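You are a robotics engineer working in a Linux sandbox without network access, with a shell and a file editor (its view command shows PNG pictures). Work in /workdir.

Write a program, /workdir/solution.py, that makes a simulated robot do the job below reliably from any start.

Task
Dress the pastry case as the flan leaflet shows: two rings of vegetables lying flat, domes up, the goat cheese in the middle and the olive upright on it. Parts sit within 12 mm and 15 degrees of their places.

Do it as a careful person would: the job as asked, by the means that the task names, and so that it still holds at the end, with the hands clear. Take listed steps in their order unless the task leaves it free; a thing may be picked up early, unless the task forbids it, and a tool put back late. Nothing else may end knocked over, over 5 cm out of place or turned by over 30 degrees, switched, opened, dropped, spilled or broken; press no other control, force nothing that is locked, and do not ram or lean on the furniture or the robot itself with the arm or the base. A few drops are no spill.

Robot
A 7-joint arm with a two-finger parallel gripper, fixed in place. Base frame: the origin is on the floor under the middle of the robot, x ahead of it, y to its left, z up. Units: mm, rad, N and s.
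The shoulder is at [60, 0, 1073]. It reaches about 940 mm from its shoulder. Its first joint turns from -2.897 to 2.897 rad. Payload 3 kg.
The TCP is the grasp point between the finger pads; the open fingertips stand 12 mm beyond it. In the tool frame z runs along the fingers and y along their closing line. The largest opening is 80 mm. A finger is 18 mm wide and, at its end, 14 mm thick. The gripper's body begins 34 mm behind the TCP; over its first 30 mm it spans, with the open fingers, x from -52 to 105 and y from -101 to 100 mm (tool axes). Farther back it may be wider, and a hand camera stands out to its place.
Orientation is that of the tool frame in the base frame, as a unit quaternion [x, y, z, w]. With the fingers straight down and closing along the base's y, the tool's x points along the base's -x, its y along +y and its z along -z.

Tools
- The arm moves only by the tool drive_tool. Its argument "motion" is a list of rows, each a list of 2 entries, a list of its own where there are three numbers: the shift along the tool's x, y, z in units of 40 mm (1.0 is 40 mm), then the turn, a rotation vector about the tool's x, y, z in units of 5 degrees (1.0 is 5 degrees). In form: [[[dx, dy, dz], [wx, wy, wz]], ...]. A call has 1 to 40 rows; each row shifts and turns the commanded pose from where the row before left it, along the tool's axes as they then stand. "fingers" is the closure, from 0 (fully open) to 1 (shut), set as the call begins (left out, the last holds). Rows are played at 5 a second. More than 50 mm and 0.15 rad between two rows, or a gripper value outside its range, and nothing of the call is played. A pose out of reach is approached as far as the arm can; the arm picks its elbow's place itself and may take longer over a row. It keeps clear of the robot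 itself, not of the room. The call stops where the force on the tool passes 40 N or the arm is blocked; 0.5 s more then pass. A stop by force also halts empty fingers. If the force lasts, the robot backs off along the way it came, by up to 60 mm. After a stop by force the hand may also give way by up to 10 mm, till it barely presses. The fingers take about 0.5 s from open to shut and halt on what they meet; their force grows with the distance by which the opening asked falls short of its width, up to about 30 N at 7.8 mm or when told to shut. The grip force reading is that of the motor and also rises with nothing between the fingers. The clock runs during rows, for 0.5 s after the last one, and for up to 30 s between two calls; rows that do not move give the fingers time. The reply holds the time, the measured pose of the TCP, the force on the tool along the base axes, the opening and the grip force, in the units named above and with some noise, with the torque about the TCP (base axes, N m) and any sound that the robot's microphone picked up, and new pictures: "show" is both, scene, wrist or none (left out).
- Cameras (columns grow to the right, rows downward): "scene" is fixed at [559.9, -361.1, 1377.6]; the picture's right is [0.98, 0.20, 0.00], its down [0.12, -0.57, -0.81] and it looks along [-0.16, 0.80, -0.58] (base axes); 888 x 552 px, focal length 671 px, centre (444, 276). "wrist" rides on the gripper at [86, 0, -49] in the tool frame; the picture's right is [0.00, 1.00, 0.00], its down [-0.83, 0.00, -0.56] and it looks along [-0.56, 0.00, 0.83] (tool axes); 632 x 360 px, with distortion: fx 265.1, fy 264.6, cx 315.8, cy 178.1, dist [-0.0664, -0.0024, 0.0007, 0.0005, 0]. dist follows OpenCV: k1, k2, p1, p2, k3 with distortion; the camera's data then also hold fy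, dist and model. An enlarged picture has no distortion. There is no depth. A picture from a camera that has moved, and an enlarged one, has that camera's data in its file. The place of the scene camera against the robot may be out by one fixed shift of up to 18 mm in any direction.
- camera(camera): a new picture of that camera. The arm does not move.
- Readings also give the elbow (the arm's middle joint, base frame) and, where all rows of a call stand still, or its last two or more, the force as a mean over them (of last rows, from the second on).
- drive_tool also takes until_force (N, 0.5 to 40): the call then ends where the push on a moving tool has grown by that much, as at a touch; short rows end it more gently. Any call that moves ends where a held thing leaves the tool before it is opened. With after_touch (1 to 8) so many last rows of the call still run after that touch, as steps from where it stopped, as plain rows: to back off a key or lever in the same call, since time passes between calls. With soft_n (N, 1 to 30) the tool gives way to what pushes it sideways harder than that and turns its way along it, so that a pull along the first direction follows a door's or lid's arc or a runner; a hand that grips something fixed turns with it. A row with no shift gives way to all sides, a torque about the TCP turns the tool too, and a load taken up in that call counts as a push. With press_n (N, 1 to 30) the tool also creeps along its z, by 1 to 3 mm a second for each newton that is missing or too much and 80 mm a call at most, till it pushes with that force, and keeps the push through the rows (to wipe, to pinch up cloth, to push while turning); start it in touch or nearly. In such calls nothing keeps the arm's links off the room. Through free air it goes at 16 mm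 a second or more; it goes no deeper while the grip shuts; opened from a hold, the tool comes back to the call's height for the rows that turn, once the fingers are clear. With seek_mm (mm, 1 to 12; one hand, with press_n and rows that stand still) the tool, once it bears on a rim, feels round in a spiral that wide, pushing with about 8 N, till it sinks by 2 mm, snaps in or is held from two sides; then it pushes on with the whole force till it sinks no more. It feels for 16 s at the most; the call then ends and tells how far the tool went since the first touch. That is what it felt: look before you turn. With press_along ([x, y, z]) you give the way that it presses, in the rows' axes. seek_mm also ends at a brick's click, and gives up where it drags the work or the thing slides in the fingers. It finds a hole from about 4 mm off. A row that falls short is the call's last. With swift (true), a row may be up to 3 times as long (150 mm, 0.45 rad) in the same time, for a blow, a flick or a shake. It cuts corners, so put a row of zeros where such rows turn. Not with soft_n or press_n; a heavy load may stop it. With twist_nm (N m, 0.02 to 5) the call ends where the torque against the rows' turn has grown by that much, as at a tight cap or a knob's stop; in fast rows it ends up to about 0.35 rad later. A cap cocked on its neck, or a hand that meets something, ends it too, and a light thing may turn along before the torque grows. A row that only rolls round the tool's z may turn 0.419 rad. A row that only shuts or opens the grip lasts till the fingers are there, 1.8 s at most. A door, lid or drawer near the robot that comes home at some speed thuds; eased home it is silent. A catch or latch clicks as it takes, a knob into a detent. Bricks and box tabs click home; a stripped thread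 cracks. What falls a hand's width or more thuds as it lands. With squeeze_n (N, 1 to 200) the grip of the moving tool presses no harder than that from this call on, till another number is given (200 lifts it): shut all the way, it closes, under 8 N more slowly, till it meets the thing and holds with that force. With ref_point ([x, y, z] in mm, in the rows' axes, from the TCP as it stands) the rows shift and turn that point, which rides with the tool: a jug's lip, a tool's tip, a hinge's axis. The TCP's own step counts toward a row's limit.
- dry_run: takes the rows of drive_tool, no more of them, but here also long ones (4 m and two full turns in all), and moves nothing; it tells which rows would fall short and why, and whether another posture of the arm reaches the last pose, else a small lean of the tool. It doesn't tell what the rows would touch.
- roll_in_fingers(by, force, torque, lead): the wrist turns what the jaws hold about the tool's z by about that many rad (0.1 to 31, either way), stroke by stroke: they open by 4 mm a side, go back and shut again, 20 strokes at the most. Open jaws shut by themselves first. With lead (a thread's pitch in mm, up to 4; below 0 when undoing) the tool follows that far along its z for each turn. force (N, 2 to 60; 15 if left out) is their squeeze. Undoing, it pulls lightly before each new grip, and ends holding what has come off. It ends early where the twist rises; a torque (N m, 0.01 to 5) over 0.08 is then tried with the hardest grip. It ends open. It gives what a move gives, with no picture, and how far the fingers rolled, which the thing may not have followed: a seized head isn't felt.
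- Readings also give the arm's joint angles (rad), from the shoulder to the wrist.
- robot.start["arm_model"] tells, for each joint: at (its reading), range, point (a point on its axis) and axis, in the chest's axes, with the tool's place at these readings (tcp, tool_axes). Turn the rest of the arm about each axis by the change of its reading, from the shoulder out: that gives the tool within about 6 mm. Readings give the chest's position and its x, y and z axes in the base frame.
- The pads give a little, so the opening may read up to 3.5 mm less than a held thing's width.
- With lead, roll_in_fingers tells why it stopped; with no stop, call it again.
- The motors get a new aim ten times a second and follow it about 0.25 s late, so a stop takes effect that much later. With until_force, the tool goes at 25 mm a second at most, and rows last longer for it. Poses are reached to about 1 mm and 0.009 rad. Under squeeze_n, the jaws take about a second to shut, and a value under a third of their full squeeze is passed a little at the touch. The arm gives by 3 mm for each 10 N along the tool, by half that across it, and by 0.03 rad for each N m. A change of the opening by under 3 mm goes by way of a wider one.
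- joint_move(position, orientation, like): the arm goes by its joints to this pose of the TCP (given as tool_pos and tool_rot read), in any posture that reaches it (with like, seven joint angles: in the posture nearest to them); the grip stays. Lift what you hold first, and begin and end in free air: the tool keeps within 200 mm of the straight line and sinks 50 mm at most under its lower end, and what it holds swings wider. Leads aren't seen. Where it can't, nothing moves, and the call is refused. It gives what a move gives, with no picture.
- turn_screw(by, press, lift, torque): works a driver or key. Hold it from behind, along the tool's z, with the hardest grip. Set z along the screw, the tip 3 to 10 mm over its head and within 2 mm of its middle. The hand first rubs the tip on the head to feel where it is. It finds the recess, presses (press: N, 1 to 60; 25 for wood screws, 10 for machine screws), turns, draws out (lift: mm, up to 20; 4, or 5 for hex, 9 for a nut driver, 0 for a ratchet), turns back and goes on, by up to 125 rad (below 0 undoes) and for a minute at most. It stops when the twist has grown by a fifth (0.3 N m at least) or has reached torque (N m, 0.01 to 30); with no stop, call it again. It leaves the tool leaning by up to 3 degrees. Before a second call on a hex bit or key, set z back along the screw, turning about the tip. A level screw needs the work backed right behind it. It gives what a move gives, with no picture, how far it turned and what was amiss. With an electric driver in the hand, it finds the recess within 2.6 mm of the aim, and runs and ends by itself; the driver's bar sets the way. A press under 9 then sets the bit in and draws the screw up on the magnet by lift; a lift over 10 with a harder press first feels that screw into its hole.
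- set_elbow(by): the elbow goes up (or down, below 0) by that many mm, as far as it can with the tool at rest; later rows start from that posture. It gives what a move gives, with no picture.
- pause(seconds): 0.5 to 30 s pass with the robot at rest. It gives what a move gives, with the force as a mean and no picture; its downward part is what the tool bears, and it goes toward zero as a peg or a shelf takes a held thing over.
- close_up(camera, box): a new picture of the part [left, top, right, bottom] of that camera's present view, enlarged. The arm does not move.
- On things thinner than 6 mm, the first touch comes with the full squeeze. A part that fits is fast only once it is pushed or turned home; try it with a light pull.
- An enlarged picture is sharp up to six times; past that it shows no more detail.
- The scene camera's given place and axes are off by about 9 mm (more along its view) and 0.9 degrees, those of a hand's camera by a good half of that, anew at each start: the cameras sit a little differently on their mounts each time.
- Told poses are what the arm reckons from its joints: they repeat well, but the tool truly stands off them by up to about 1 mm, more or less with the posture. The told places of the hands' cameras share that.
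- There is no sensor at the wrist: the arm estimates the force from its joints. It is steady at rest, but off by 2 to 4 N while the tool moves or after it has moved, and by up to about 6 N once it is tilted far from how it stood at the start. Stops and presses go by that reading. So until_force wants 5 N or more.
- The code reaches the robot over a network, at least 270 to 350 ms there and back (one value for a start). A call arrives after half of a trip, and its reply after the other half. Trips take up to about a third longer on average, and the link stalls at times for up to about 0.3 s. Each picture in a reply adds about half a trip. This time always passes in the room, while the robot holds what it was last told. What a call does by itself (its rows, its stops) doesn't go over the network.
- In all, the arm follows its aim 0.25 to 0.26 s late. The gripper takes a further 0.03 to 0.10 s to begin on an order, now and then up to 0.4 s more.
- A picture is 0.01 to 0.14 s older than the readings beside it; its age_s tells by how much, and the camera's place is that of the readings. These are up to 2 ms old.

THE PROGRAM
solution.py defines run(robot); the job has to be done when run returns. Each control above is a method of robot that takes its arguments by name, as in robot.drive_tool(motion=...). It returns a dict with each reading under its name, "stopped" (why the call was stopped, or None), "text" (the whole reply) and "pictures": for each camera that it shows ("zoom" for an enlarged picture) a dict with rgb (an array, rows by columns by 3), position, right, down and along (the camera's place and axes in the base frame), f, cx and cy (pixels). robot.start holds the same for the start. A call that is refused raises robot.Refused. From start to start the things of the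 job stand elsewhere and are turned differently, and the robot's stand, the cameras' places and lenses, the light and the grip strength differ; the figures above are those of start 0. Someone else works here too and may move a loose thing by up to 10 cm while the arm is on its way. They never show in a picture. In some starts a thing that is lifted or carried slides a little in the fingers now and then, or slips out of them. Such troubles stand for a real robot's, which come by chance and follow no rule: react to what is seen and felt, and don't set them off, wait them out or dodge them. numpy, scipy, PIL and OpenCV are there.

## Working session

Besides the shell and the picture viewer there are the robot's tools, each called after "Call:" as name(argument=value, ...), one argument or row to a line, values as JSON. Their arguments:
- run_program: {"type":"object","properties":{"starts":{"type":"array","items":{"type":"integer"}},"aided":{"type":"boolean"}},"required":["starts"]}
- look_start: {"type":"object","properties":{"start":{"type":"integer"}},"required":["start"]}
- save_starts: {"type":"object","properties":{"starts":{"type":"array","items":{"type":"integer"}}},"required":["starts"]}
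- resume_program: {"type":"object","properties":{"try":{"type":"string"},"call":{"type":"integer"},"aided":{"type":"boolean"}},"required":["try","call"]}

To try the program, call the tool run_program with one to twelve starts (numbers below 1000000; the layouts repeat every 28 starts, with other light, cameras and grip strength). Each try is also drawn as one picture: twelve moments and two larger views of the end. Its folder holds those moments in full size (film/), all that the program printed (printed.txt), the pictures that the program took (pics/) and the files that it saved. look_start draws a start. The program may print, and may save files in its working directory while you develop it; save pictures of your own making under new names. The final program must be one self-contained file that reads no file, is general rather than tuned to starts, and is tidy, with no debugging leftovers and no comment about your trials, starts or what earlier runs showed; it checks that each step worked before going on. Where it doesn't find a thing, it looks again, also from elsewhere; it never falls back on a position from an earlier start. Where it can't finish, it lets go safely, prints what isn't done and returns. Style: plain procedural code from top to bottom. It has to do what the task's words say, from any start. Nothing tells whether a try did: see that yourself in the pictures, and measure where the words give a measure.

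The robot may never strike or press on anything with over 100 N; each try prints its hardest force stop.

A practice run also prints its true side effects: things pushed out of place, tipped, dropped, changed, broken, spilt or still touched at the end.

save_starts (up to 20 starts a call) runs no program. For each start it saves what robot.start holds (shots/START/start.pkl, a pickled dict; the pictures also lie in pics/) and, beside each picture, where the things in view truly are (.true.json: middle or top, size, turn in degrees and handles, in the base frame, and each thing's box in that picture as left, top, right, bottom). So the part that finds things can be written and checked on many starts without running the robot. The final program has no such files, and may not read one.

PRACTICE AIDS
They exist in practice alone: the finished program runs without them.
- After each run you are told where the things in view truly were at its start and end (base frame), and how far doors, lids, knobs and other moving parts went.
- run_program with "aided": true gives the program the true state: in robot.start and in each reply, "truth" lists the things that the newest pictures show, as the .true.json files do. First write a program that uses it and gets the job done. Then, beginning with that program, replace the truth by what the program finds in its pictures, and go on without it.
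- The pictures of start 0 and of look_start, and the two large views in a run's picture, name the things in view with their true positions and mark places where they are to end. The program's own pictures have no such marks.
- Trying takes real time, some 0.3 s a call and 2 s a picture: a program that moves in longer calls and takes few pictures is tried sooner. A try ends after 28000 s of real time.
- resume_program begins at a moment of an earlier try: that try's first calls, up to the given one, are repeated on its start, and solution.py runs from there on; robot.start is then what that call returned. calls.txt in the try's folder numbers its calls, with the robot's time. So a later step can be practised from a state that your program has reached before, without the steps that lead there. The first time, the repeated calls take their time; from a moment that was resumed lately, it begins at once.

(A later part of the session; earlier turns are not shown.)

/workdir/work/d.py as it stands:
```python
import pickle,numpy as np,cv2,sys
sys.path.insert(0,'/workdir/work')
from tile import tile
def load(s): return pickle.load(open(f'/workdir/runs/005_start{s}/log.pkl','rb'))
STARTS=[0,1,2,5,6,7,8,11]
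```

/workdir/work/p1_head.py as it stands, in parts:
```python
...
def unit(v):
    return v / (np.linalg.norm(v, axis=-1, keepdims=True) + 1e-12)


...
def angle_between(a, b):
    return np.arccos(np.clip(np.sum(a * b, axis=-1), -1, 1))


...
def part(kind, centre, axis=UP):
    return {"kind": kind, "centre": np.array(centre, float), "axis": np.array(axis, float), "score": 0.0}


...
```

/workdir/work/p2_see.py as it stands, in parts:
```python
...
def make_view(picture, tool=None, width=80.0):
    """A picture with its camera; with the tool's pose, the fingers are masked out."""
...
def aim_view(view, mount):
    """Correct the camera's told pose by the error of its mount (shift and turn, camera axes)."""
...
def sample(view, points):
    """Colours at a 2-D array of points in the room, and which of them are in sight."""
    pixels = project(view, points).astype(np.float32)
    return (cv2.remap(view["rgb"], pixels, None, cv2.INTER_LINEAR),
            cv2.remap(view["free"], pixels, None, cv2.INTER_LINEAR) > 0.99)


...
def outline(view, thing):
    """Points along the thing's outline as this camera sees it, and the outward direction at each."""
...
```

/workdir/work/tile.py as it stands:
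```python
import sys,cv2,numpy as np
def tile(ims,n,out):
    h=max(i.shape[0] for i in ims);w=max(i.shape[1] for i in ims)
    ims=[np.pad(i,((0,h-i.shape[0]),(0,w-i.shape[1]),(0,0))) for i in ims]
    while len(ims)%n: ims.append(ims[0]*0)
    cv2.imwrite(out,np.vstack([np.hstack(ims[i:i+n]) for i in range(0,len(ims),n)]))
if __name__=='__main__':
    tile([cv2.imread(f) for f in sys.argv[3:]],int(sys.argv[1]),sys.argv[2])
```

View /workdir/work/t.png

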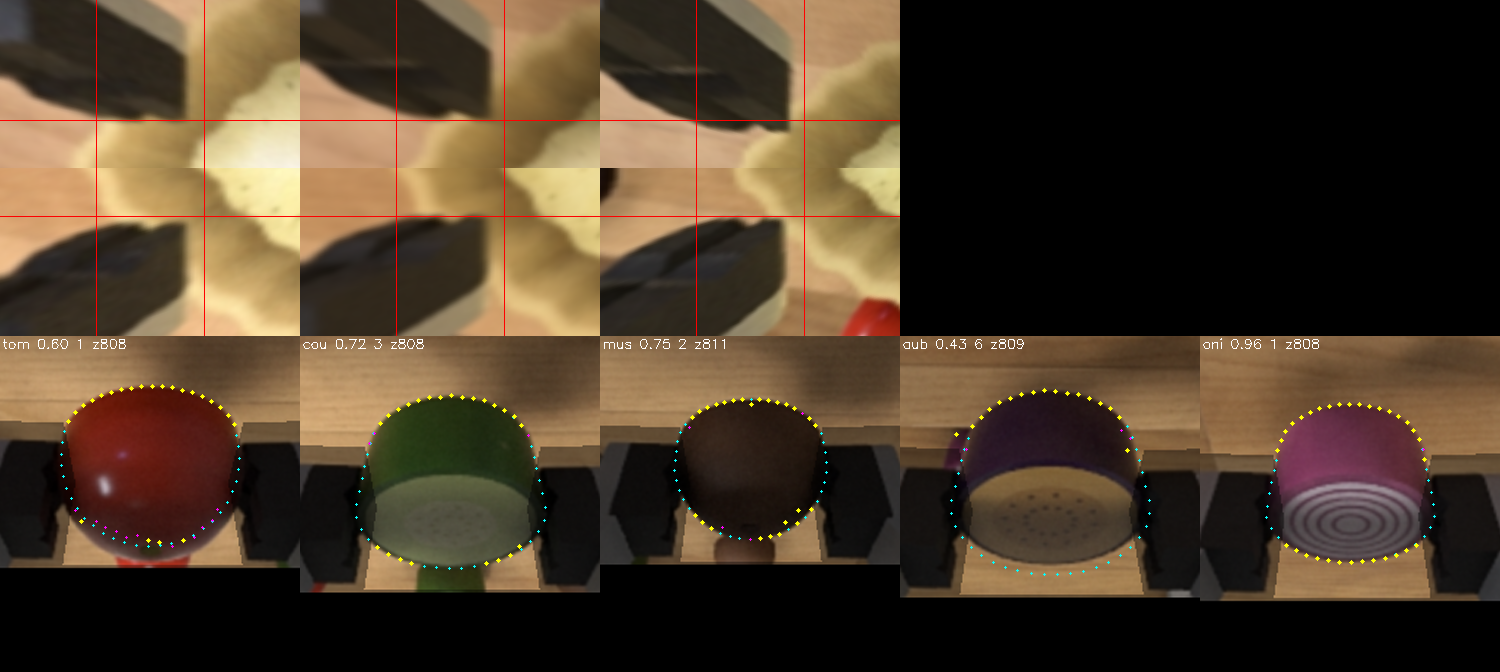

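```bash
cd /workdir/work; cat > e6.py <<'E'
from lib import *
A=[]
for i in range(14):
    s=pickle.load(open(f'../shots/{i}/start.pkl','rb')); p=s['pictures']['wrist']; R=np.array(s['arm_model']['tool_axes']).T
    A.append(np.r_[(p['position']-s['tool_pos'])@R,(np.array([p['right'],p['down'],p['along']])@R).ravel()])
print(np.round(np.mean(A,0),4).tolist(),np.std(A,0))
M=pickle.load(open('mounts.pkl','rb'))
L=pickle.load(open('../runs/006_start1/log.pkl','rb'))
ims=[]
def side(view,c,name,half=28,s=8):
    d=c-view['place']; r=unit(np.cross(d,UP)); up=unit(np.cross(r,d)); el=np.degrees(angle_between(unit(d),-UP))
    X,Y=np.meshgrid(np.arange(-half,half,1/s),np.arange(half,-half,-1/s))
    im=sample(view,c+X[...,None]*r+Y[...,None]*up)[0][...,::-1]
    return (255*(im/255)**0.6).astype('u1').copy(),r,up
def show(v,t,half=28):
    s=224/half
    im,r,up=side(v,t['centre'],'',half,s)
    sp=outline(v,t)[0]; d=unit(t['centre']-v['place']); ray=sp-v['place']; q=v['place']+ray*((t['centre']-v['place'])@d/(ray@d))[:,None]-t['centre']
    for x,y in zip(q@r,q@up): cv2.circle(im,(int(round(224+x*s)),int(round(224-y*s))),1,(255,255,0),-1)
    ims.append(im[:448,:448]); 
import sys
exec(open('prof.py').read())
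vs={}
for k,i,c in (('olive',4,[662,187,772]),('cheese',5,[731,197,767]),('tomato',7,[282,654,772.5]),('olive',8,[662,187,772]),('cheese',9,[731,197,767]),('tomato',11,[282,654,772.5]),('mushroom',11,[363,714,771])):
    v=make_view(L[i][1])
    if i>7: aim_view(v,M[1])
    t=part(k,c,UP if k!='cheese' else unit(np.array([.35,-.35,1])))
    t=fit([v],t,([20,15,10] if i<8 else [])+[5,3,2,1,1,1,.7,.7],level=k!='cheese'); print(k,t['centre'],t['axis'],t['score'])
    show(v,t,14 if k=='olive' else 28)
D=pickle.load(open(f'../runs/007_start7/log.pkl','rb'))
for j,k,c in ((5,'tomato',[131,568,772.5]),(10,'courgette',[11,574,770.5]),(15,'mushroom',[-38,630,771]),(20,'aubergine',[437,164,770.5]),(25,'onion',[455,88,770.5])):
    tag,p,pos,w=D['log'][j+(k in DOMES)]; v=make_view(p); aim_view(v,M[7])
    t=fit([v],part(k,c),[3,2,1,1,1],level=True); show(v,t); print(k,t['centre'],t['score'])
tile([cv2.resize(i,(400,400),interpolation=cv2.INTER_AREA) for i in ims],4,'t.png')
E
echo "" > prof.py; python3 e6.py
```

```text
[86.0249, 0.2199, -49.2339, 0.0003, 1.0, -0.0001, -0.827, 0.0001, -0.5623, -0.5623, 0.0002, 0.827] [0.68 0.6  0.24 0.   0.   0.   0.   0.   0.   0.   0.   0.  ]
olive [654.01 186.57 772.  ] [-0. -0.  1.] 0.41572683179547676
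cheese [717.18 185.61 788.31] [ 0.37 -0.37  0.85] 0.7885763828926713
tomato [266.54 654.55 772.5 ] [ 0. -0.  1.] 0.7729179845207018
olive [662.23 189.07 772.  ] [ 0. -0.  1.] 0.31704593299199185
cheese [728.45 196.57 769.74] [ 0.39 -0.36  0.85] 0.8136531603803044
tomato [282.25 655.94 772.5 ] [-0. -0.  1.] 0.5777934963459128
mushroom [363. 714. 771.] [0. 0. 1.] 0.0
tomato [130.54 568.15 772.5 ] 0.6327314711544861
courgette [ 10.57 573.69 770.5 ] 0.6814578113614468
mushroom [-39.32 629.68 771.  ] 0.869220700041699
aubergine [435.75 164.49 770.5 ] 0.38303744304773635
onion [453.66  88.7  770.5 ] 0.864568006359591
```

View /workdir/work/t.png

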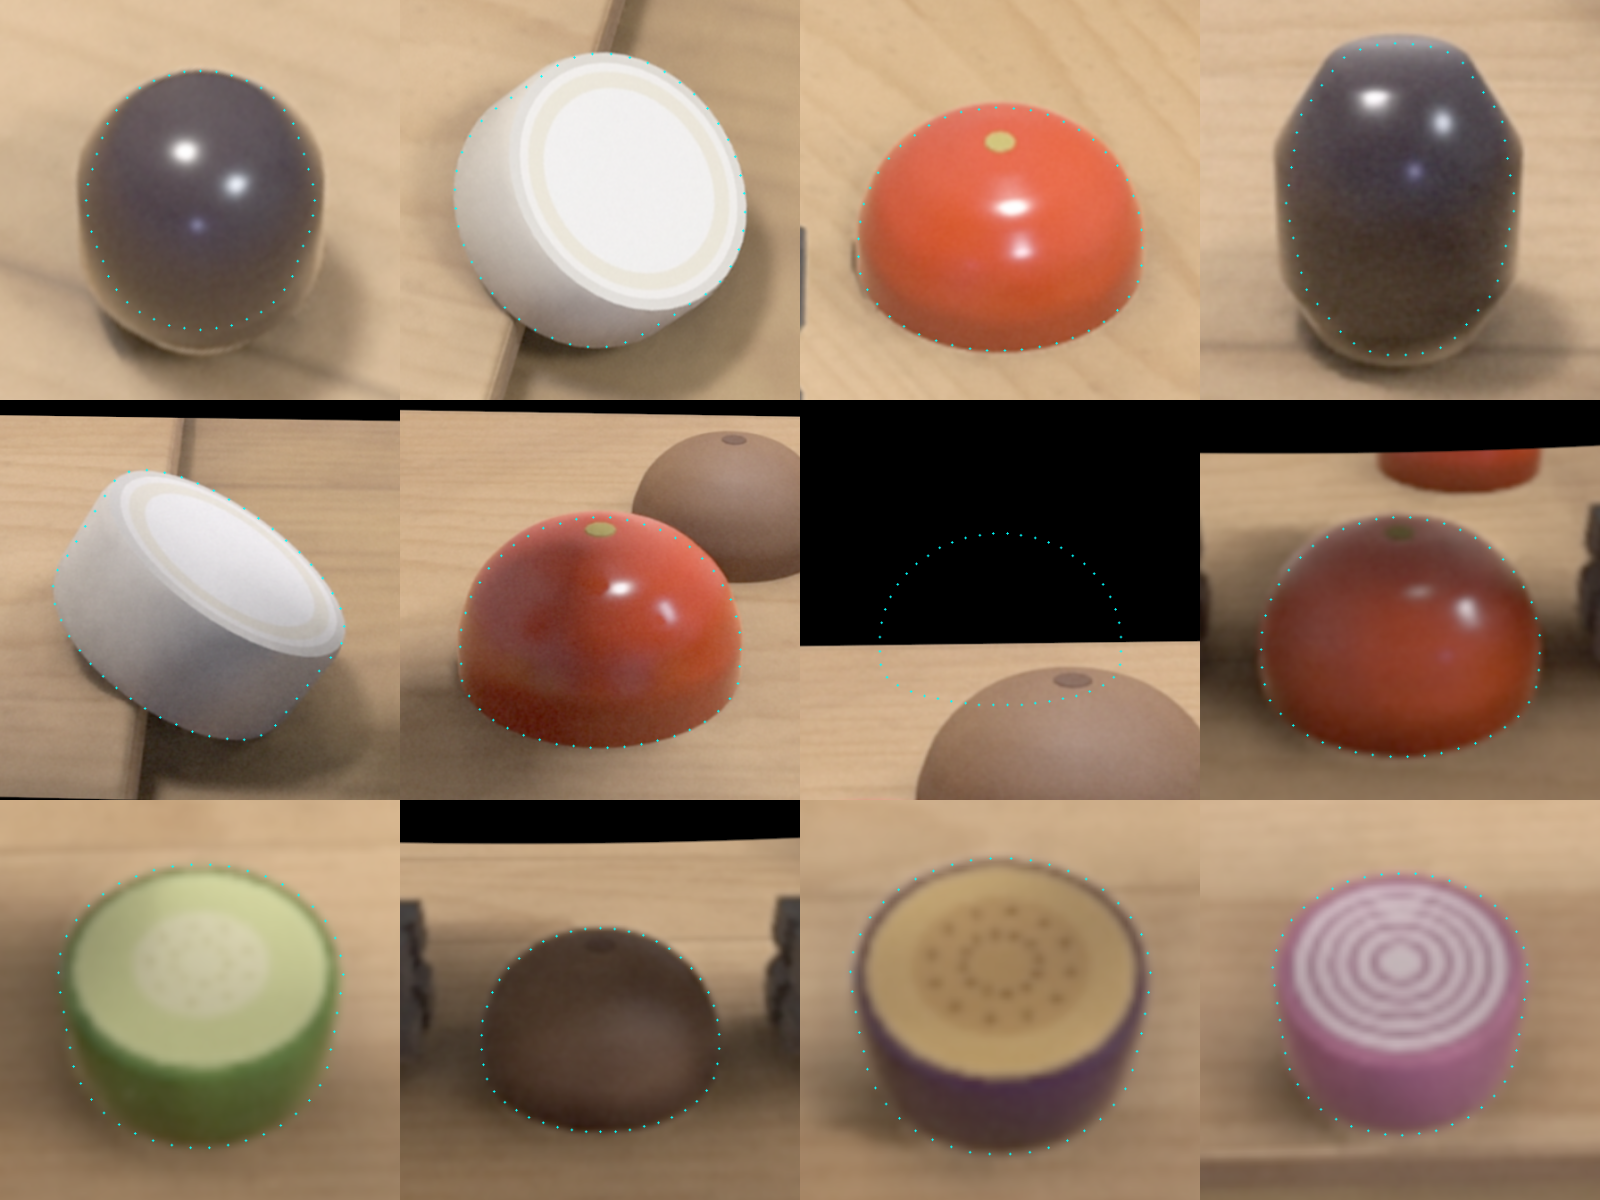

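```bash
cd /workdir; ls -la . work; cat work/p1_head.py
```

```text
.:
total 36
drwxr-xr-x  7 agent agent 4096 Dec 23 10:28 .
drwxr-xr-x 22 root  root  4096 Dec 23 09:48 ..
drwxr-xr-x  2 agent agent 4096 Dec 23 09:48 pics
drwxr-xr-x 17 agent agent 4096 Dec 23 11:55 runs
drwxr-xr-x 16 agent agent 4096 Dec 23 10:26 shots
-rw-r--r--  1 agent agent 4165 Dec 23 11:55 solution.py
drwxr-xr-x  3 agent agent 4096 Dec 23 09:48 start0
drwxr-xr-x  2 agent agent 4096 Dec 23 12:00 work

work:
total 16780
drwxr-xr-x 2 agent agent    4096 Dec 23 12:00 .
drwxr-xr-x 7 agent agent    4096 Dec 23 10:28 ..
-rw-r--r-- 1 agent agent    1255 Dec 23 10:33 base.py
-rw-r--r-- 1 agent agent     199 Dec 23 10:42 d.py
-rw-r--r-- 1 agent agent     985 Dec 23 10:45 e1.py
-rw-r--r-- 1 agent agent    1209 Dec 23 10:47 e2.py
-rw-r--r-- 1 agent agent     884 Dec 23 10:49 e3.py
-rw-r--r-- 1 agent agent     630 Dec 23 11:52 e4.py
-rw-r--r-- 1 agent agent    1631 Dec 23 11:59 e5.py
-rw-r--r-- 1 agent agent    2157 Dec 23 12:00 e6.py
-rw-r--r-- 1 agent agent 2097485 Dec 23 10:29 leaf.png
-rw-r--r-- 1 agent agent    1351 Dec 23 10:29 leaf.py
-rw-r--r-- 1 agent agent  902405 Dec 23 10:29 leafb.png
-rw-r--r-- 1 agent agent    2153 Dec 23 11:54 lib.py
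-rw-r--r-- 1 agent agent 3295662 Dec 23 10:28 m0.png
-rw-r--r-- 1 agent agent 1582741 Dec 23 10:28 m12.png
-rw-r--r-- 1 agent agent 3288491 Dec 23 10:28 m4.png
-rw-r--r-- 1 agent agent 3181349 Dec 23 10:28 m8.png
-rw-r--r-- 1 agent agent     865 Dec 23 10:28 mont.py
-rw-r--r-- 1 agent agent     362 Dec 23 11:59 mounts.pkl
-rw-r--r-- 1 agent agent    2950 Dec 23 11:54 p1_head.py
-rw-r--r-- 1 agent agent    8860 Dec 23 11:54 p2_see.py
-rw-r--r-- 1 agent agent    3818 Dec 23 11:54 p3_cal.py
-rw-r--r-- 1 agent agent       1 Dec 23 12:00 prof.py
-rw-r--r-- 1 agent agent 1431071 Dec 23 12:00 t.png
-rw-r--r-- 1 agent agent 1301278 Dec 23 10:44 t2.png
-rw-r--r-- 1 agent agent     419 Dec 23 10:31 tile.py
"""Dress the pastry case as the flan leaflet shows. Lengths are in mm, angles in rad."""
import cv2
import numpy as np
from scipy import ndimage, optimize
from scipy.spatial.transform import Rotation

UP = np.array([0.0, 0.0, 1.0])

# ---------------------------------------------------------------- the things

# The leaflet's steps: kind, ring radius, angles in degrees (90 is the far side).
RECIPE = [("tomato", 96.0, (0, 90, 180, 270)),
          ("courgette", 96.0, (30, 120, 210, 300)),
          ("aubergine", 96.0, (60, 150, 240, 330)),
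          ("onion", 49.5, (90, 210, 330)),
          ("mushroom", 49.5, (30, 150, 270)),
          ("cheese", 0.0, (0,)),
          ("olive", 0.0, (0,))]
COUNT = {kind: len(angles) for kind, _, angles in RECIPE}
DOMES = ("tomato", "mushroom")


def disc(radius, height):
    return np.array([(radius - 0.6, 0), (radius, 0.6), (radius, height - 0.6), (radius - 0.6, height)])


def dome(radius, height, skirt):
    t = np.linspace(0, 1.5, 9)
    return np.vstack([(radius, 0), np.c_[radius * np.cos(t), skirt + (height - skirt) * np.sin(t)]])


# Every part is a solid of revolution: (radius, height) pairs from its underside up.
PROFILE = {"tomato": dome(20, 21, 3), "courgette": disc(19, 17), "aubergine": disc(20, 17),
           "onion": disc(17, 17), "mushroom": dome(17, 18, 3), "cheese": disc(19, 17),
           "olive": np.array([(4.5, 0), (7, 4), (8, 10), (7, 16), (4.5, 20)]),
           "case": np.array([(134.0, 0.0)])}
RADIUS = {kind: p[:, 0].max() for kind, p in PROFILE.items()}
HEIGHT = {kind: p[:, 1].max() for kind, p in PROFILE.items()}
RIM_HEIGHT = 26.0
BOARD_SIZE = np.array([870.0, 330.0])
BOARD_THICKNESS = 12.0
CAMERA_AT = np.array([86.0, 0.0, -49.0])


# ---------------------------------------------------------------- geometry

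def unit(v):
    return v / (np.linalg.norm(v, axis=-1, keepdims=True) + 1e-12)


def turn(rotvec):
    return Rotation.from_rotvec(rotvec).as_matrix()


def heading(angle):
    return np.array([np.cos(angle), np.sin(angle), 0.0])


def angle_between(a, b):
    return np.arccos(np.clip(np.sum(a * b, axis=-1), -1, 1))


def ramp(x, low, high):
    return np.clip((x - low) / (high - low), 0, 1)


def across(axis):
    """Two unit vectors square to the axis and to each other."""
    first = unit(np.cross(axis, UP if abs(axis[2]) < 0.7 else heading(0)))
    return np.array([first, np.cross(axis, first)])


def part(kind, centre, axis=UP):
    return {"kind": kind, "centre": np.array(centre, float), "axis": np.array(axis, float), "score": 0.0}


def surface(thing, count=48):
    """Points on the rings of a thing's profile."""
    profile = PROFILE[thing["kind"]]
    t = np.arange(count) * 2 * np.pi / count
    ring = np.c_[np.cos(t), np.sin(t)] @ across(thing["axis"])
    lift = (profile[:, 1] - HEIGHT[thing["kind"]] / 2)[:, None, None] * thing["axis"]
    return (thing["centre"] + profile[:, 0, None, None] * ring + lift).reshape(-1, 3)
```

```bash
cd /workdir/work; cat p2_see.py; cat p3_cal.py
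```

```text
# ---------------------------------------------------------------- pictures

def make_view(picture, tool=None, width=80.0):
    """A picture with its camera; with the tool's pose, the fingers are masked out."""
    view = {"rgb": cv2.GaussianBlur(picture["rgb"].astype(np.float32), (0, 0), 0.6),
            "told": (np.array(picture["position"], float),
                     Rotation.from_matrix([picture["right"], picture["down"], picture["along"]]).as_matrix()),
            "focal": np.array([picture["f"], picture.get("fy", picture["f"])]),
            "middle": np.array([picture["cx"], picture["cy"]]),
            "dist": picture.get("dist", np.zeros(5)), "tool": tool, "width": width}
    aim_view(view, np.zeros(6))
    return view


def aim_view(view, mount):
    """Correct the camera's told pose by the error of its mount (shift and turn, camera axes)."""
    place, axes = view["told"]
    view["place"] = place + mount[:3] @ axes
    view["axes"] = turn(mount[3:]).T @ axes
    hidden = np.ones(view["rgb"].shape[:2], np.uint8)
    hidden[2:-2, 2:-2] = 0
    if view["tool"] is not None:
        tcp, frame = view["tool"]
        slack = 1.0 if mount.any() else 8.0
        for side in (-1, 1):
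            for sections in (((12, 0, 15), (-6, 0, 15)), ((-6, 8, 16), (-24, 16, 27), (-45, 10, 27))):
                corners = [(x * (10 + slack), side * (view["width"] / 2 + y), z + dz * slack)
                           for z, near, far in sections for y in (near - slack, far + slack)
                           for x in (-1, 1) for dz in (-1, 1)]
                pixels = project(view, tcp + np.array(corners) @ frame.T)
                cv2.fillConvexPoly(hidden, cv2.convexHull(np.rint(pixels).astype(np.int32)), 1)
    view["free"] = 1.0 - hidden.astype(np.float32)


def project(view, points):
    q = (points - view["place"]) @ view["axes"].T
    xy = q[..., :2] / np.maximum(q[..., 2:], 1.0)
    x, y = xy[..., 0], xy[..., 1]
    r2 = np.minimum(x * x + y * y, 3.2)
    k1, k2, p1, p2, _ = view["dist"]
    skew = np.stack([2 * p1 * x * y + p2 * (r2 + 2 * x * x), p1 * (r2 + 2 * y * y) + 2 * p2 * x * y], -1)
    bent = xy * (1 + k1 * r2 + k2 * r2 * r2)[..., None] + np.clip(skew, -0.02, 0.02)
    return np.clip(bent * view["focal"] + view["middle"], -2000, 3000)


def sample(view, points):
    """Colours at a 2-D array of points in the room, and which of them are in sight."""
    pixels = project(view, points).astype(np.float32)
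    return (cv2.remap(view["rgb"], pixels, None, cv2.INTER_LINEAR),
            cv2.remap(view["free"], pixels, None, cv2.INTER_LINEAR) > 0.99)


def likeness(kind, rgb):
    """How much each colour looks like the outside of that kind of thing, from 0 to 1."""
    log = np.log(rgb + 6)
    red, blue = log[..., 0] - log[..., 1], log[..., 2] - log[..., 1]
    magenta, green, peak = red + blue, rgb[..., 1], rgb.max(-1)
    warmth = (red - blue) / (1.12 - green / 290)
    if kind == "tomato":
        return ramp(red, 0.5, 0.85) * ramp(blue, 0.1, -0.1)
    if kind == "courgette":
        return ramp(red - green / 1200, 0.1, -0.12) * ramp(blue, -0.15, -0.35) * ramp(green, 215, 160)
    if kind == "aubergine":
        return ramp(magenta, 0.0, 0.35) * ramp(red, 0.12, 0.28) * ramp(blue, -0.35, -0.15) * ramp(peak, 130, 80)
    if kind == "onion":
        return ramp(magenta, 0.08, 0.3) * ramp(red, 0.05, 0.15) * ramp(blue, -0.2, 0.0) * ramp(peak, 45, 80)
    if kind == "mushroom":
        return ramp(magenta, -0.06, 0.08) * ramp(red, 0.18, 0.27) * ramp(red, 0.7, 0.55) * ramp(blue, 0.0, -0.1)
    if kind == "cheese":
        return ramp(warmth, 0.75, 0.4) * ramp(abs(magenta - 0.03), 0.22, 0.12) * ramp(peak, 35, 60)
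    if kind == "olive":
        return ramp(peak, 100, 50) * ramp(blue, -0.4, -0.15) * ramp(red, 0.6, 0.45)
    if kind == "case":
        return ramp(magenta + 0.5 * blue + red * 0 - 0.7 * red * 0, 0, 0 - 1) * 0 + ramp(red + 0.55 * blue, 0.06, -0.04) * ramp(peak, 45, 75)
    return ramp(red, 0.05, 0.12) * ramp(red, 0.6, 0.5) * ramp(blue, -0.05, -0.15) * ramp(red + 0.55 * blue, -0.08, -0.02)


# ---------------------------------------------------------------- fitting outlines

def outline(view, thing):
    """Points along the thing's outline as this camera sees it, and the outward direction at each."""
    count = 160 if thing["kind"] == "case" else 48
    points = surface(thing, count)
    rays = points - view["place"]
    sight = unit(thing["centre"] - view["place"]) if thing["kind"] != "case" else -UP
    flat = (rays @ across(sight).T) / np.maximum(rays @ sight, 1.0)[:, None]
    order = cv2.convexHull((flat * 1000).astype(np.float32), returnPoints=False)[:, 0]
    order = np.append(order, order[0])
    length = np.append(0, np.cumsum(np.linalg.norm(np.diff(flat[order], axis=0), axis=1) + 1e-9))
    at = (np.arange(count) + 0.5) / count * length[-1]
    i = np.searchsorted(length, at) - 1
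    first, second = points[order[i]], points[order[i + 1]]
    spots = first + (second - first) * ((at - length[i]) / (length[i + 1] - length[i]))[:, None]
    outward = unit(np.cross(first - view["place"], second - first))
    return spots, outward * np.sign(np.sum(outward * (spots - thing["centre"]), axis=1))[:, None]


def find_edges(view, thing, reach):
    """Search across the outline for the thing's edge: points, directions, offsets, strengths, mm a pixel."""
    spots, outward = outline(view, thing)
    pixel = np.linalg.norm(thing["centre"] - view["place"]) / view["focal"][0]
    step = max(pixel / 2, reach / 24)
    half = int(np.ceil(reach / step)) + 2
    offsets = np.arange(-half - 4, half + 5) * step
    rgb, seen = sample(view, spots[:, None] + offsets[:, None] * outward[:, None])
    inside = likeness(thing["kind"], rgb)
    if thing["kind"] in ("courgette", "aubergine", "onion"):
        glare = ramp(rgb.min(-1), 205, 235)
        inside = np.maximum(inside, 0.6 * glare)
    drop = np.maximum(inside[:, :-8], inside[:, 2:-6]) - np.maximum(inside[:, 8:], inside[:, 7:-1])
    slope = np.linalg.norm(rgb[:, 5:-3] - rgb[:, 3:-5], axis=-1)
    offsets = offsets[4:-4]
    contrast = ramp(slope / (rgb[:, 4:-4].mean(-1) + 30), 0.02, 0.15)
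    strength = np.maximum(drop, 0) * contrast * (seen[:, :-8] & seen[:, 8:])
    strength[:, 1:-1] *= (slope[:, 1:-1] >= slope[:, :-2]) & (slope[:, 1:-1] >= slope[:, 2:])
    best = 1 + np.argmax((strength * np.exp(-0.5 * (offsets / (half * step)) ** 2))[:, 1:-1], axis=1)
    line = np.arange(len(spots))
    before, peak, after = slope[line, best - 1], slope[line, best], slope[line, best + 1]
    found = offsets[best] + step * np.clip((after - before) / (2 * (2 * peak - before - after) + 1e-6), -0.5, 0.5)
    keep = seen[:, half:half + 9].all(axis=1)
    return spots[keep], outward[keep], found[keep], ramp(strength[line, best], 0.05, 0.4)[keep], pixel


def edge_equations(view, thing, reach):
    """Normal equations for the thing's shift and turn and the camera's mount, and how well the edges agree."""
    spots, outward, found, strength, pixel = find_edges(view, thing, reach)
    noise = 0.25 + 0.4 * pixel + (1.5 if thing["kind"] == "case" else 0.0)
    weight = strength / (1 + (found / max(reach / 2.5, noise)) ** 2) ** 2 / noise ** 2
    rows = np.c_[outward, np.cross(spots - thing["centre"], outward),
                 -outward @ view["axes"].T, -np.cross(spots - view["place"], outward) @ view["axes"].T, found]
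    # Blur shifts all edges of one picture alike, so their common offset counts for little.
    common = weight @ rows
    normal = (rows.T * weight) @ rows - np.outer(common, common) / (weight.sum() + 1 / (0.1 + 0.4 * pixel) ** 2)
    return normal, np.sum(strength * np.exp(-0.5 * (found / (1.5 * noise)) ** 2)), len(spots)


def in_sight(view, thing):
    if thing["kind"] == "case":
        return sample(view, surface(thing)[None])[1].mean() > 0.25
    return sample(view, surface(thing, 8)[None])[1].mean() > 0.5


def nudge(thing, change):
    thing["centre"] = thing["centre"] + change[:3]
    thing["axis"] = turn(change[3:6] * min(1.0, 0.3 / (np.linalg.norm(change[3:6]) + 1e-9))) @ thing["axis"]


def fit(views, thing, reaches, level=False):
    """A copy of the thing, moved till its outline lies on the edges; level keeps its height and axis."""
    thing = dict(thing)
    views = [view for view in views if in_sight(view, thing)]
    thing["score"], thing["seen"] = 0.0, len(views)
    for reach in reaches if views else ():
        terms = [edge_equations(view, thing, reach) for view in views]
        normal = sum(term[0] for term in terms)
        thing["score"] = sum(term[1] for term in terms) / max(sum(term[2] for term in terms), 24)
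        damping = [0.02, 0.02, 1e9, 1e12, 1e12, 1e12] if level else [0.02, 0.02, 0.1] + [8 * reach] * 3
        nudge(thing, np.linalg.solve(normal[:6, :6] + np.diag(damping), normal[:6, -1]))
    return thing


# ---------------------------------------------------------------- the hand camera's mount

def plane(centre, angle, half, step):
    """A level grid of points round the centre; its columns run along the heading."""
    u, v = np.meshgrid(np.arange(-half[0], half[0] + step / 2, step), np.arange(-half[1], half[1] + step / 2, step))
    return centre + u[..., None] * heading(angle) + v[..., None] * heading(angle + np.pi / 2)


def speckle(view, grid, keep):
    """The fine dark pattern that the camera sees on a grid with 0.5 mm steps."""
    rgb, seen = sample(view, grid)
    grey = np.log(rgb[..., 1] + 10)
    fine = cv2.GaussianBlur(grey, (0, 0), 4.0) - cv2.GaussianBlur(grey, (0, 0), 1.3)
    return np.clip(fine, 0, 0.04) * ndimage.binary_erosion(seen, iterations=8) * keep


def match_patches(views, centre, reach):
    """Pairs of sight lines, in camera axes, that meet the same patch of the filling."""
    grid = plane(centre, 0.0, (150, 150), 0.5)
    keep = np.linalg.norm(grid - centre, axis=-1) < 105
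    maps = [speckle(view, grid, keep).astype(np.float32) for view in views]
    size, span = (70 if reach > 10 else 44), int(reach * 2)
    pairs = []
    for i, j in zip(*np.triu_indices(len(views), 1)):
        for row, col in np.ndindex(3, 3):
            row, col = 190 + 110 * row, 190 + 110 * col
            patch = maps[i][row - size:row + size + 1, col - size:col + size + 1]
            area = maps[j][row - size - span:row + size + span + 1, col - size - span:col + size + span + 1]
            if patch.std() < 1e-4 or area.std() < 1e-4:
                continue
            score = cv2.matchTemplate(area, patch, cv2.TM_CCOEFF_NORMED)
            y, x = np.unravel_index(score.argmax(), score.shape)
            if score[y, x] < (0.25 if reach > 10 else 0.45) or not (0 < x < 2 * span and 0 < y < 2 * span):
                continue
            shift = [k - span + (c - a) / (2 * (2 * b - a - c) + 1e-9)
                     for k, (a, b, c) in ((x, score[y, x - 1:x + 2]), (y, score[y - 1:y + 2, x]))]
            spot = grid[row, col]
            pairs.append((i, views[i]["axes"] @ (spot - views[i]["place"]),
                          j, views[j]["axes"] @ (spot + 0.5 * np.append(shift, 0) - views[j]["place"])))
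    return [np.array(column) for column in zip(*pairs)]


def calibrate(views, centre):
    """The error of the camera's mount and the filling's height, or None where the pictures disagree."""
    places = np.array([view["told"][0] for view in views])
    axes = np.array([view["told"][1] for view in views])
    guess = np.append(np.zeros(6), centre[2])

    def landing(x, index, rays):
        start = places[index] + x[:3] @ axes[index]
        way = np.einsum("ni,nij->nj", rays @ turn(x[3:6]).T, axes[index])
        return (start + way * ((x[6] - start[:, 2]) / way[:, 2])[:, None])[:, :2]

    def misfit(x, i, first, j, second):
        return np.append(landing(x, i, first) - landing(x, j, second), x[:6] / ([15.0] * 3 + [0.02] * 3))

    for reach in (32, 12, 4, 3):
        pairs = match_patches(views, np.append(centre[:2], guess[6]), reach)
        if not pairs or len(pairs[0]) < 12:
            return None
        for scale in (reach / 2, reach / 8):
            guess = optimize.least_squares(misfit, guess, args=pairs, loss="cauchy", f_scale=scale,
                                           x_scale=[1, 1, 1, 0.003, 0.003, 0.003, 1]).x
        for view in views:
            aim_view(view, guess[:6])
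    good = np.linalg.norm(misfit(guess, *pairs)[:-6].reshape(-1, 2), axis=1) < 1.5
    links = np.bincount(np.append(pairs[0][good], pairs[2][good]), minlength=len(views))
    DBG.append((len(good), good.mean(), links, np.median(np.abs(misfit(guess, *pairs)))))
    return (guess[:6], guess[6]) if np.sum(links >= 5) >= len(views) - 1 else None
```

```bash
cd /workdir/work; cat lib.py; cat base.py; cat d.py; cat e6.py; cat prof.py; cat ../solution.py
```

```text
import glob
for f in sorted(glob.glob('/workdir/work/p[0-9]_*.py')): exec(compile(open(f).read(),f,'exec'))
from d import *
CAMAX=np.array([[0,1,0],[-0.8269,0,-0.5625],[-0.5625,0,0.8269]])
def tool_of(pic,pos):
    Rc=np.array([pic['right'],pic['down'],pic['along']]); return np.array(pos,float),Rotation.from_matrix(Rc.T@CAMAX).as_matrix()
def kind_of(t):
    for k in list(COUNT)+['case']:
        if k in t['name']: return k
def draw(view,things,scale=1,box=None):
    im=cv2.resize(view['rgb'][...,::-1]*(0.6+0.4*view['free'][...,None]),None,fx=scale,fy=scale,interpolation=cv2.INTER_CUBIC).clip(0,255).astype('u1').copy()
    for t in things:
        if not in_sight(view,t): continue
        p=(project(view,outline(view,t)[0])+.5)*scale-.5
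        for q in p: cv2.circle(im,tuple(np.rint(q).astype(int)),0 if scale<2 else 1,(255,255,0),-1)
        q=(project(view,np.array([t['centre'],t['centre']+t['axis']*20]))+.5)*scale-.5
        cv2.line(im,tuple(np.rint(q[0]).astype(int)),tuple(np.rint(q[1]).astype(int)),(255,0,0),1)
    return im
def crop(view,t,n=220,w=70):
    c=project(view,t['centre']); s=n/(w/np.linalg.norm(t['centre']-view['place'])*view['focal'][0])
    M=np.array([[s,0,n/2-s*c[0]],[0,s,n/2-s*c[1]]])
    im=cv2.warpAffine(view['rgb'][...,::-1]*(0.6+0.4*view['free'][...,None]),M,(n,n),flags=cv2.INTER_CUBIC).clip(0,255).astype('u1').copy()
    p=project(view,outline(view,t)[0])*s+M[:,2]
    for q in p: cv2.circle(im,tuple(np.rint(q).astype(int)),1,(255,255,0),-1)
    cv2.putText(im,'%s %.2f %d z%.0f'%(t['kind'][:3],t['score'],np.degrees(angle_between(t['axis'],UP)),t['centre'][2]),(2,12),0,0.45,(255,255,255),1)
    return im
def crop_e(view,t,reach=3,n=220,w=70):
    im=crop(view,t,n,w)
    c=project(view,t['centre']); s=n/(w/np.linalg.norm(t['centre']-view['place'])*view['focal'][0])
    sp,o,f,st,_=find_edges(view,t,reach)
    if len(sp):
        for q,k in zip((project(view,sp+o*f[:,None])-c)*s+n/2,st):
            if k>0.05: cv2.circle(im,tuple(np.rint(q).astype(int)),2 if k>.5 else 1,(0,255,255) if k>.5 else (255,0,255),-1)
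    return im
np.set_printoptions(precision=2,suppress=True,linewidth=170)
DBG=[]
import numpy as np, pickle
from scipy.spatial.transform import Rotation as Rot
def pose(r): return np.array(r["tool_pos"],float), Rot.from_quat(r["tool_rot"]).as_matrix()
def down(yaw,pitch=0):
    # yaw: direction in which the camera looks out; pitch>0: camera looks more steeply down
    return Rot.from_euler('z',yaw).as_matrix()@np.diag([-1.,1,-1])@Rot.from_euler('y',pitch).as_matrix()
def rows(p0,R0,p1,R1,step=45,turn=0.14):
    w=Rot.from_matrix(R0.T@R1).as_rotvec()
    n=max(1,int(np.ceil(max(np.linalg.norm(p1-p0)/step,np.linalg.norm(w)/turn))))
    out=[];R=R0
    for i in range(n):
        out.append([list(R.T@(p1-p0)/n/40),list(np.degrees(w/n)/5)])
        R=R@Rot.from_rotvec(w/n).as_matrix()
    return out
S={}
def go(robot,p,R,step=45,**k):
    p0,R0=pose(S['r']); m=rows(p0,R0,np.array(p,float),R,step)
    while len(m)>39:
        robot.drive_tool(motion=m[:39]); m=m[39:]
    r=robot.drive_tool(motion=m+[[[0,0,0],[0,0,0]]],**k); S['r']=r
    p1,R1=pose(r)
    S.setdefault('log',[]).append(('go',np.array(p,float),R,{k:v for k,v in r.items() if k!='pictures'}))
    return r
def proj(pic,X):
    q=np.array([pic['right'],pic['down'],pic['along']])@(np.array(X)-pic['position'])
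    return q[:2]/q[2]*pic['f']+[pic['cx'],pic['cy']]
import pickle,numpy as np,cv2,sys
sys.path.insert(0,'/workdir/work')
from tile import tile
def load(s): return pickle.load(open(f'/workdir/runs/005_start{s}/log.pkl','rb'))
STARTS=[0,1,2,5,6,7,8,11]
from lib import *
A=[]
for i in range(14):
    s=pickle.load(open(f'../shots/{i}/start.pkl','rb')); p=s['pictures']['wrist']; R=np.array(s['arm_model']['tool_axes']).T
    A.append(np.r_[(p['position']-s['tool_pos'])@R,(np.array([p['right'],p['down'],p['along']])@R).ravel()])
print(np.round(np.mean(A,0),4).tolist(),np.std(A,0))
M=pickle.load(open('mounts.pkl','rb'))
L=pickle.load(open('../runs/006_start1/log.pkl','rb'))
ims=[]
def side(view,c,name,half=28,s=8):
    d=c-view['place']; r=unit(np.cross(d,UP)); up=unit(np.cross(r,d)); el=np.degrees(angle_between(unit(d),-UP))
    X,Y=np.meshgrid(np.arange(-half,half,1/s),np.arange(half,-half,-1/s))
    im=sample(view,c+X[...,None]*r+Y[...,None]*up)[0][...,::-1]
    return (255*(im/255)**0.6).astype('u1').copy(),r,up
def show(v,t,half=28):
    s=224/half
    im,r,up=side(v,t['centre'],'',half,s)
    sp=outline(v,t)[0]; d=unit(t['centre']-v['place']); ray=sp-v['place']; q=v['place']+ray*((t['centre']-v['place'])@d/(ray@d))[:,None]-t['centre']
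    for x,y in zip(q@r,q@up): cv2.circle(im,(int(round(224+x*s)),int(round(224-y*s))),1,(255,255,0),-1)
    ims.append(im[:448,:448]); 
import sys
exec(open('prof.py').read())
vs={}
for k,i,c in (('olive',4,[662,187,772]),('cheese',5,[731,197,767]),('tomato',7,[282,654,772.5]),('olive',8,[662,187,772]),('cheese',9,[731,197,767]),('tomato',11,[282,654,772.5]),('mushroom',11,[363,714,771])):
    v=make_view(L[i][1])
    if i>7: aim_view(v,M[1])
    t=part(k,c,UP if k!='cheese' else unit(np.array([.35,-.35,1])))
    t=fit([v],t,([20,15,10] if i<8 else [])+[5,3,2,1,1,1,.7,.7],level=k!='cheese'); print(k,t['centre'],t['axis'],t['score'])
    show(v,t,14 if k=='olive' else 28)
D=pickle.load(open(f'../runs/007_start7/log.pkl','rb'))
for j,k,c in ((5,'tomato',[131,568,772.5]),(10,'courgette',[11,574,770.5]),(15,'mushroom',[-38,630,771]),(20,'aubergine',[437,164,770.5]),(25,'onion',[455,88,770.5])):
    tag,p,pos,w=D['log'][j+(k in DOMES)]; v=make_view(p); aim_view(v,M[7])
    t=fit([v],part(k,c),[3,2,1,1,1],level=True); show(v,t); print(k,t['centre'],t['score'])
tile([cv2.resize(i,(400,400),interpolation=cv2.INTER_AREA) for i in ims],4,'t.png')

import numpy as np, pickle
from scipy.spatial.transform import Rotation as Rot
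def pose(r): return np.array(r["tool_pos"],float), Rot.from_quat(r["tool_rot"]).as_matrix()
def down(yaw,pitch=0):
    # yaw: direction in which the camera looks out; pitch>0: camera looks more steeply down
    return Rot.from_euler('z',yaw).as_matrix()@np.diag([-1.,1,-1])@Rot.from_euler('y',pitch).as_matrix()
def rows(p0,R0,p1,R1,step=45,turn=0.14):
    w=Rot.from_matrix(R0.T@R1).as_rotvec()
    n=max(1,int(np.ceil(max(np.linalg.norm(p1-p0)/step,np.linalg.norm(w)/turn))))
    out=[];R=R0
    for i in range(n):
        out.append([list(R.T@(p1-p0)/n/40),list(np.degrees(w/n)/5)])
        R=R@Rot.from_rotvec(w/n).as_matrix()
    return out
S={}
def go(robot,p,R,step=45,**k):
    p0,R0=pose(S['r']); m=rows(p0,R0,np.array(p,float),R,step)
    while len(m)>39:
        robot.drive_tool(motion=m[:39]); m=m[39:]
    r=robot.drive_tool(motion=m+[[[0,0,0],[0,0,0]]],**k); S['r']=r
    p1,R1=pose(r)
    S.setdefault('log',[]).append(('go',np.array(p,float),R,{k:v for k,v in r.items() if k!='pictures'}))
    return r
def proj(pic,X):
    q=np.array([pic['right'],pic['down'],pic['along']])@(np.array(X)-pic['position'])
    return q[:2]/q[2]*pic['f']+[pic['cx'],pic['cy']]
def run(robot):
    S['r']=robot.start
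    T=robot.start['truth']; C=np.array(T[0]['centre']); a=np.radians(45)
    u=np.array([np.sin(a),-np.cos(a),0]); v=np.array([np.cos(a),np.sin(a),0])
    log=[]; out=open('out.txt','w')
    def say(*x): print(*x,file=out,flush=True)
    def snap(tag):
        r=robot.camera(camera='wrist'); log.append((tag,r['pictures']['wrist'],r['tool_pos'] if 'tool_pos' in r else S['r']['tool_pos'],S['r']['width'])); return r
    def g(p,R,tag='',**k):
        r=go(robot,p,R,**k); p1,R1=pose(r)
        say(tag,np.round(p1-p,1),np.round(np.degrees(Rot.from_matrix(R.T@R1).as_rotvec()),2),r['stopped'],r['force'],r['width'],r['grip_force'],r['clock']); return r
    p,R=pose(S['r']); go(robot,[p[0],p[1],max(p[2],1080)],R)
    for yaw,pitch,h,off in ((a,0.3,300,0.3),(a-1.4,0.0,135,0.5),(a-0.5,0.45,170,0.25),(a+0.4,-0.2,230,0.45),(a+1.6,0.0,135,0.5)):
        R=down(yaw,pitch)
        d=R@np.array([-np.sin(off),0,np.cos(off)])
        go(robot,C-d*h/-d[2]-R@[86,0,-49],R); r=snap('cal')
    say(r.keys(),r['text'])
    R=down(a); P=C+[0,0,80]
    for i in range(3): g(P,R,'same')
    for i in range(2):
        r=robot.drive_tool(motion=[[[0,0,0],[0,0,0]]]); S['r']=r; say('still',np.round(pose(r)[0]-P,1))
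    for d in ([1,0,0],[2,0,0],[0,0,0],[0,30,0],[0,30,-30],[0,30,-30],[0,0,0]): g(P+d,R,str(d))
    k=0
    for name,tip,force in (('tomato',2.5,4),('courg',7,4),('mush',2.5,3),('auber',9,5),('onion',9,2)):
        t=[t for t in T if name in t['name'] and t['tilt']==0 and t['foot_top_z'][0]>755]
        if not t: continue
        t=t[0]; c=np.array(t['centre']); c[2]=762+12+tip; say(t)
        g(c+[0,0,50],R,'above',fingers=1-(t['size'][0]+16)/80); snap('pre')
        g(c,R,'down',step=15); snap('at')
        r=robot.drive_tool(motion=[[[0,0,0],[0,0,0]]],fingers=1,squeeze_n=force); S['r']=r; say('shut',r['width'],r['grip_force'],r['force'],r['clock'],r['text'].split('clock')[0])
        r=robot.drive_tool(motion=[[[0,0,0],[0,0,0]]]*3); S['r']=r; say('shut',r['width'],r['grip_force'],r['force'],r['clock'])
        g(c+[0,0,40],R,'lift',step=20); snap('held')
        q=C+np.array([np.cos(k),np.sin(k),0])*75; q[2]=c[2]+10+0.5; k+=1.25
        g(q+[0,0,30],R,'over'); snap('over')
        r=g(q,R,'set',step=10); w=r['width']
        r=robot.drive_tool(motion=[[[0,0,0],[0,0,0]]]*2,fingers=1-(w+4)/80); S['r']=r; say('open',r['width'],r['grip_force'],r['force'],r['clock'],r['text'].split('clock')[0])
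        g(q+[0,0,45],R,'up',step=20); r=snap('after'); say(q,[x for x in r['truth'] if np.linalg.norm(np.array(x['centre'])-q)<25])
    q=C+u*190; q[2]=762+12
    g(q+[0,0,45],R,fingers=1)
    for st in (1,0.5):
        g(q+[0,0,6],R,'pretouch'); g(q-[0,0,5],R,'touch',step=st,until_force=5)
        r=robot.pause(seconds=0.5); S['r']=r; say(r['tool_pos'],r['force'])
    g(q+[0,0,80],R,fingers=0)
    pickle.dump(dict(log=log,things=T),open('log.pkl','wb'))
```

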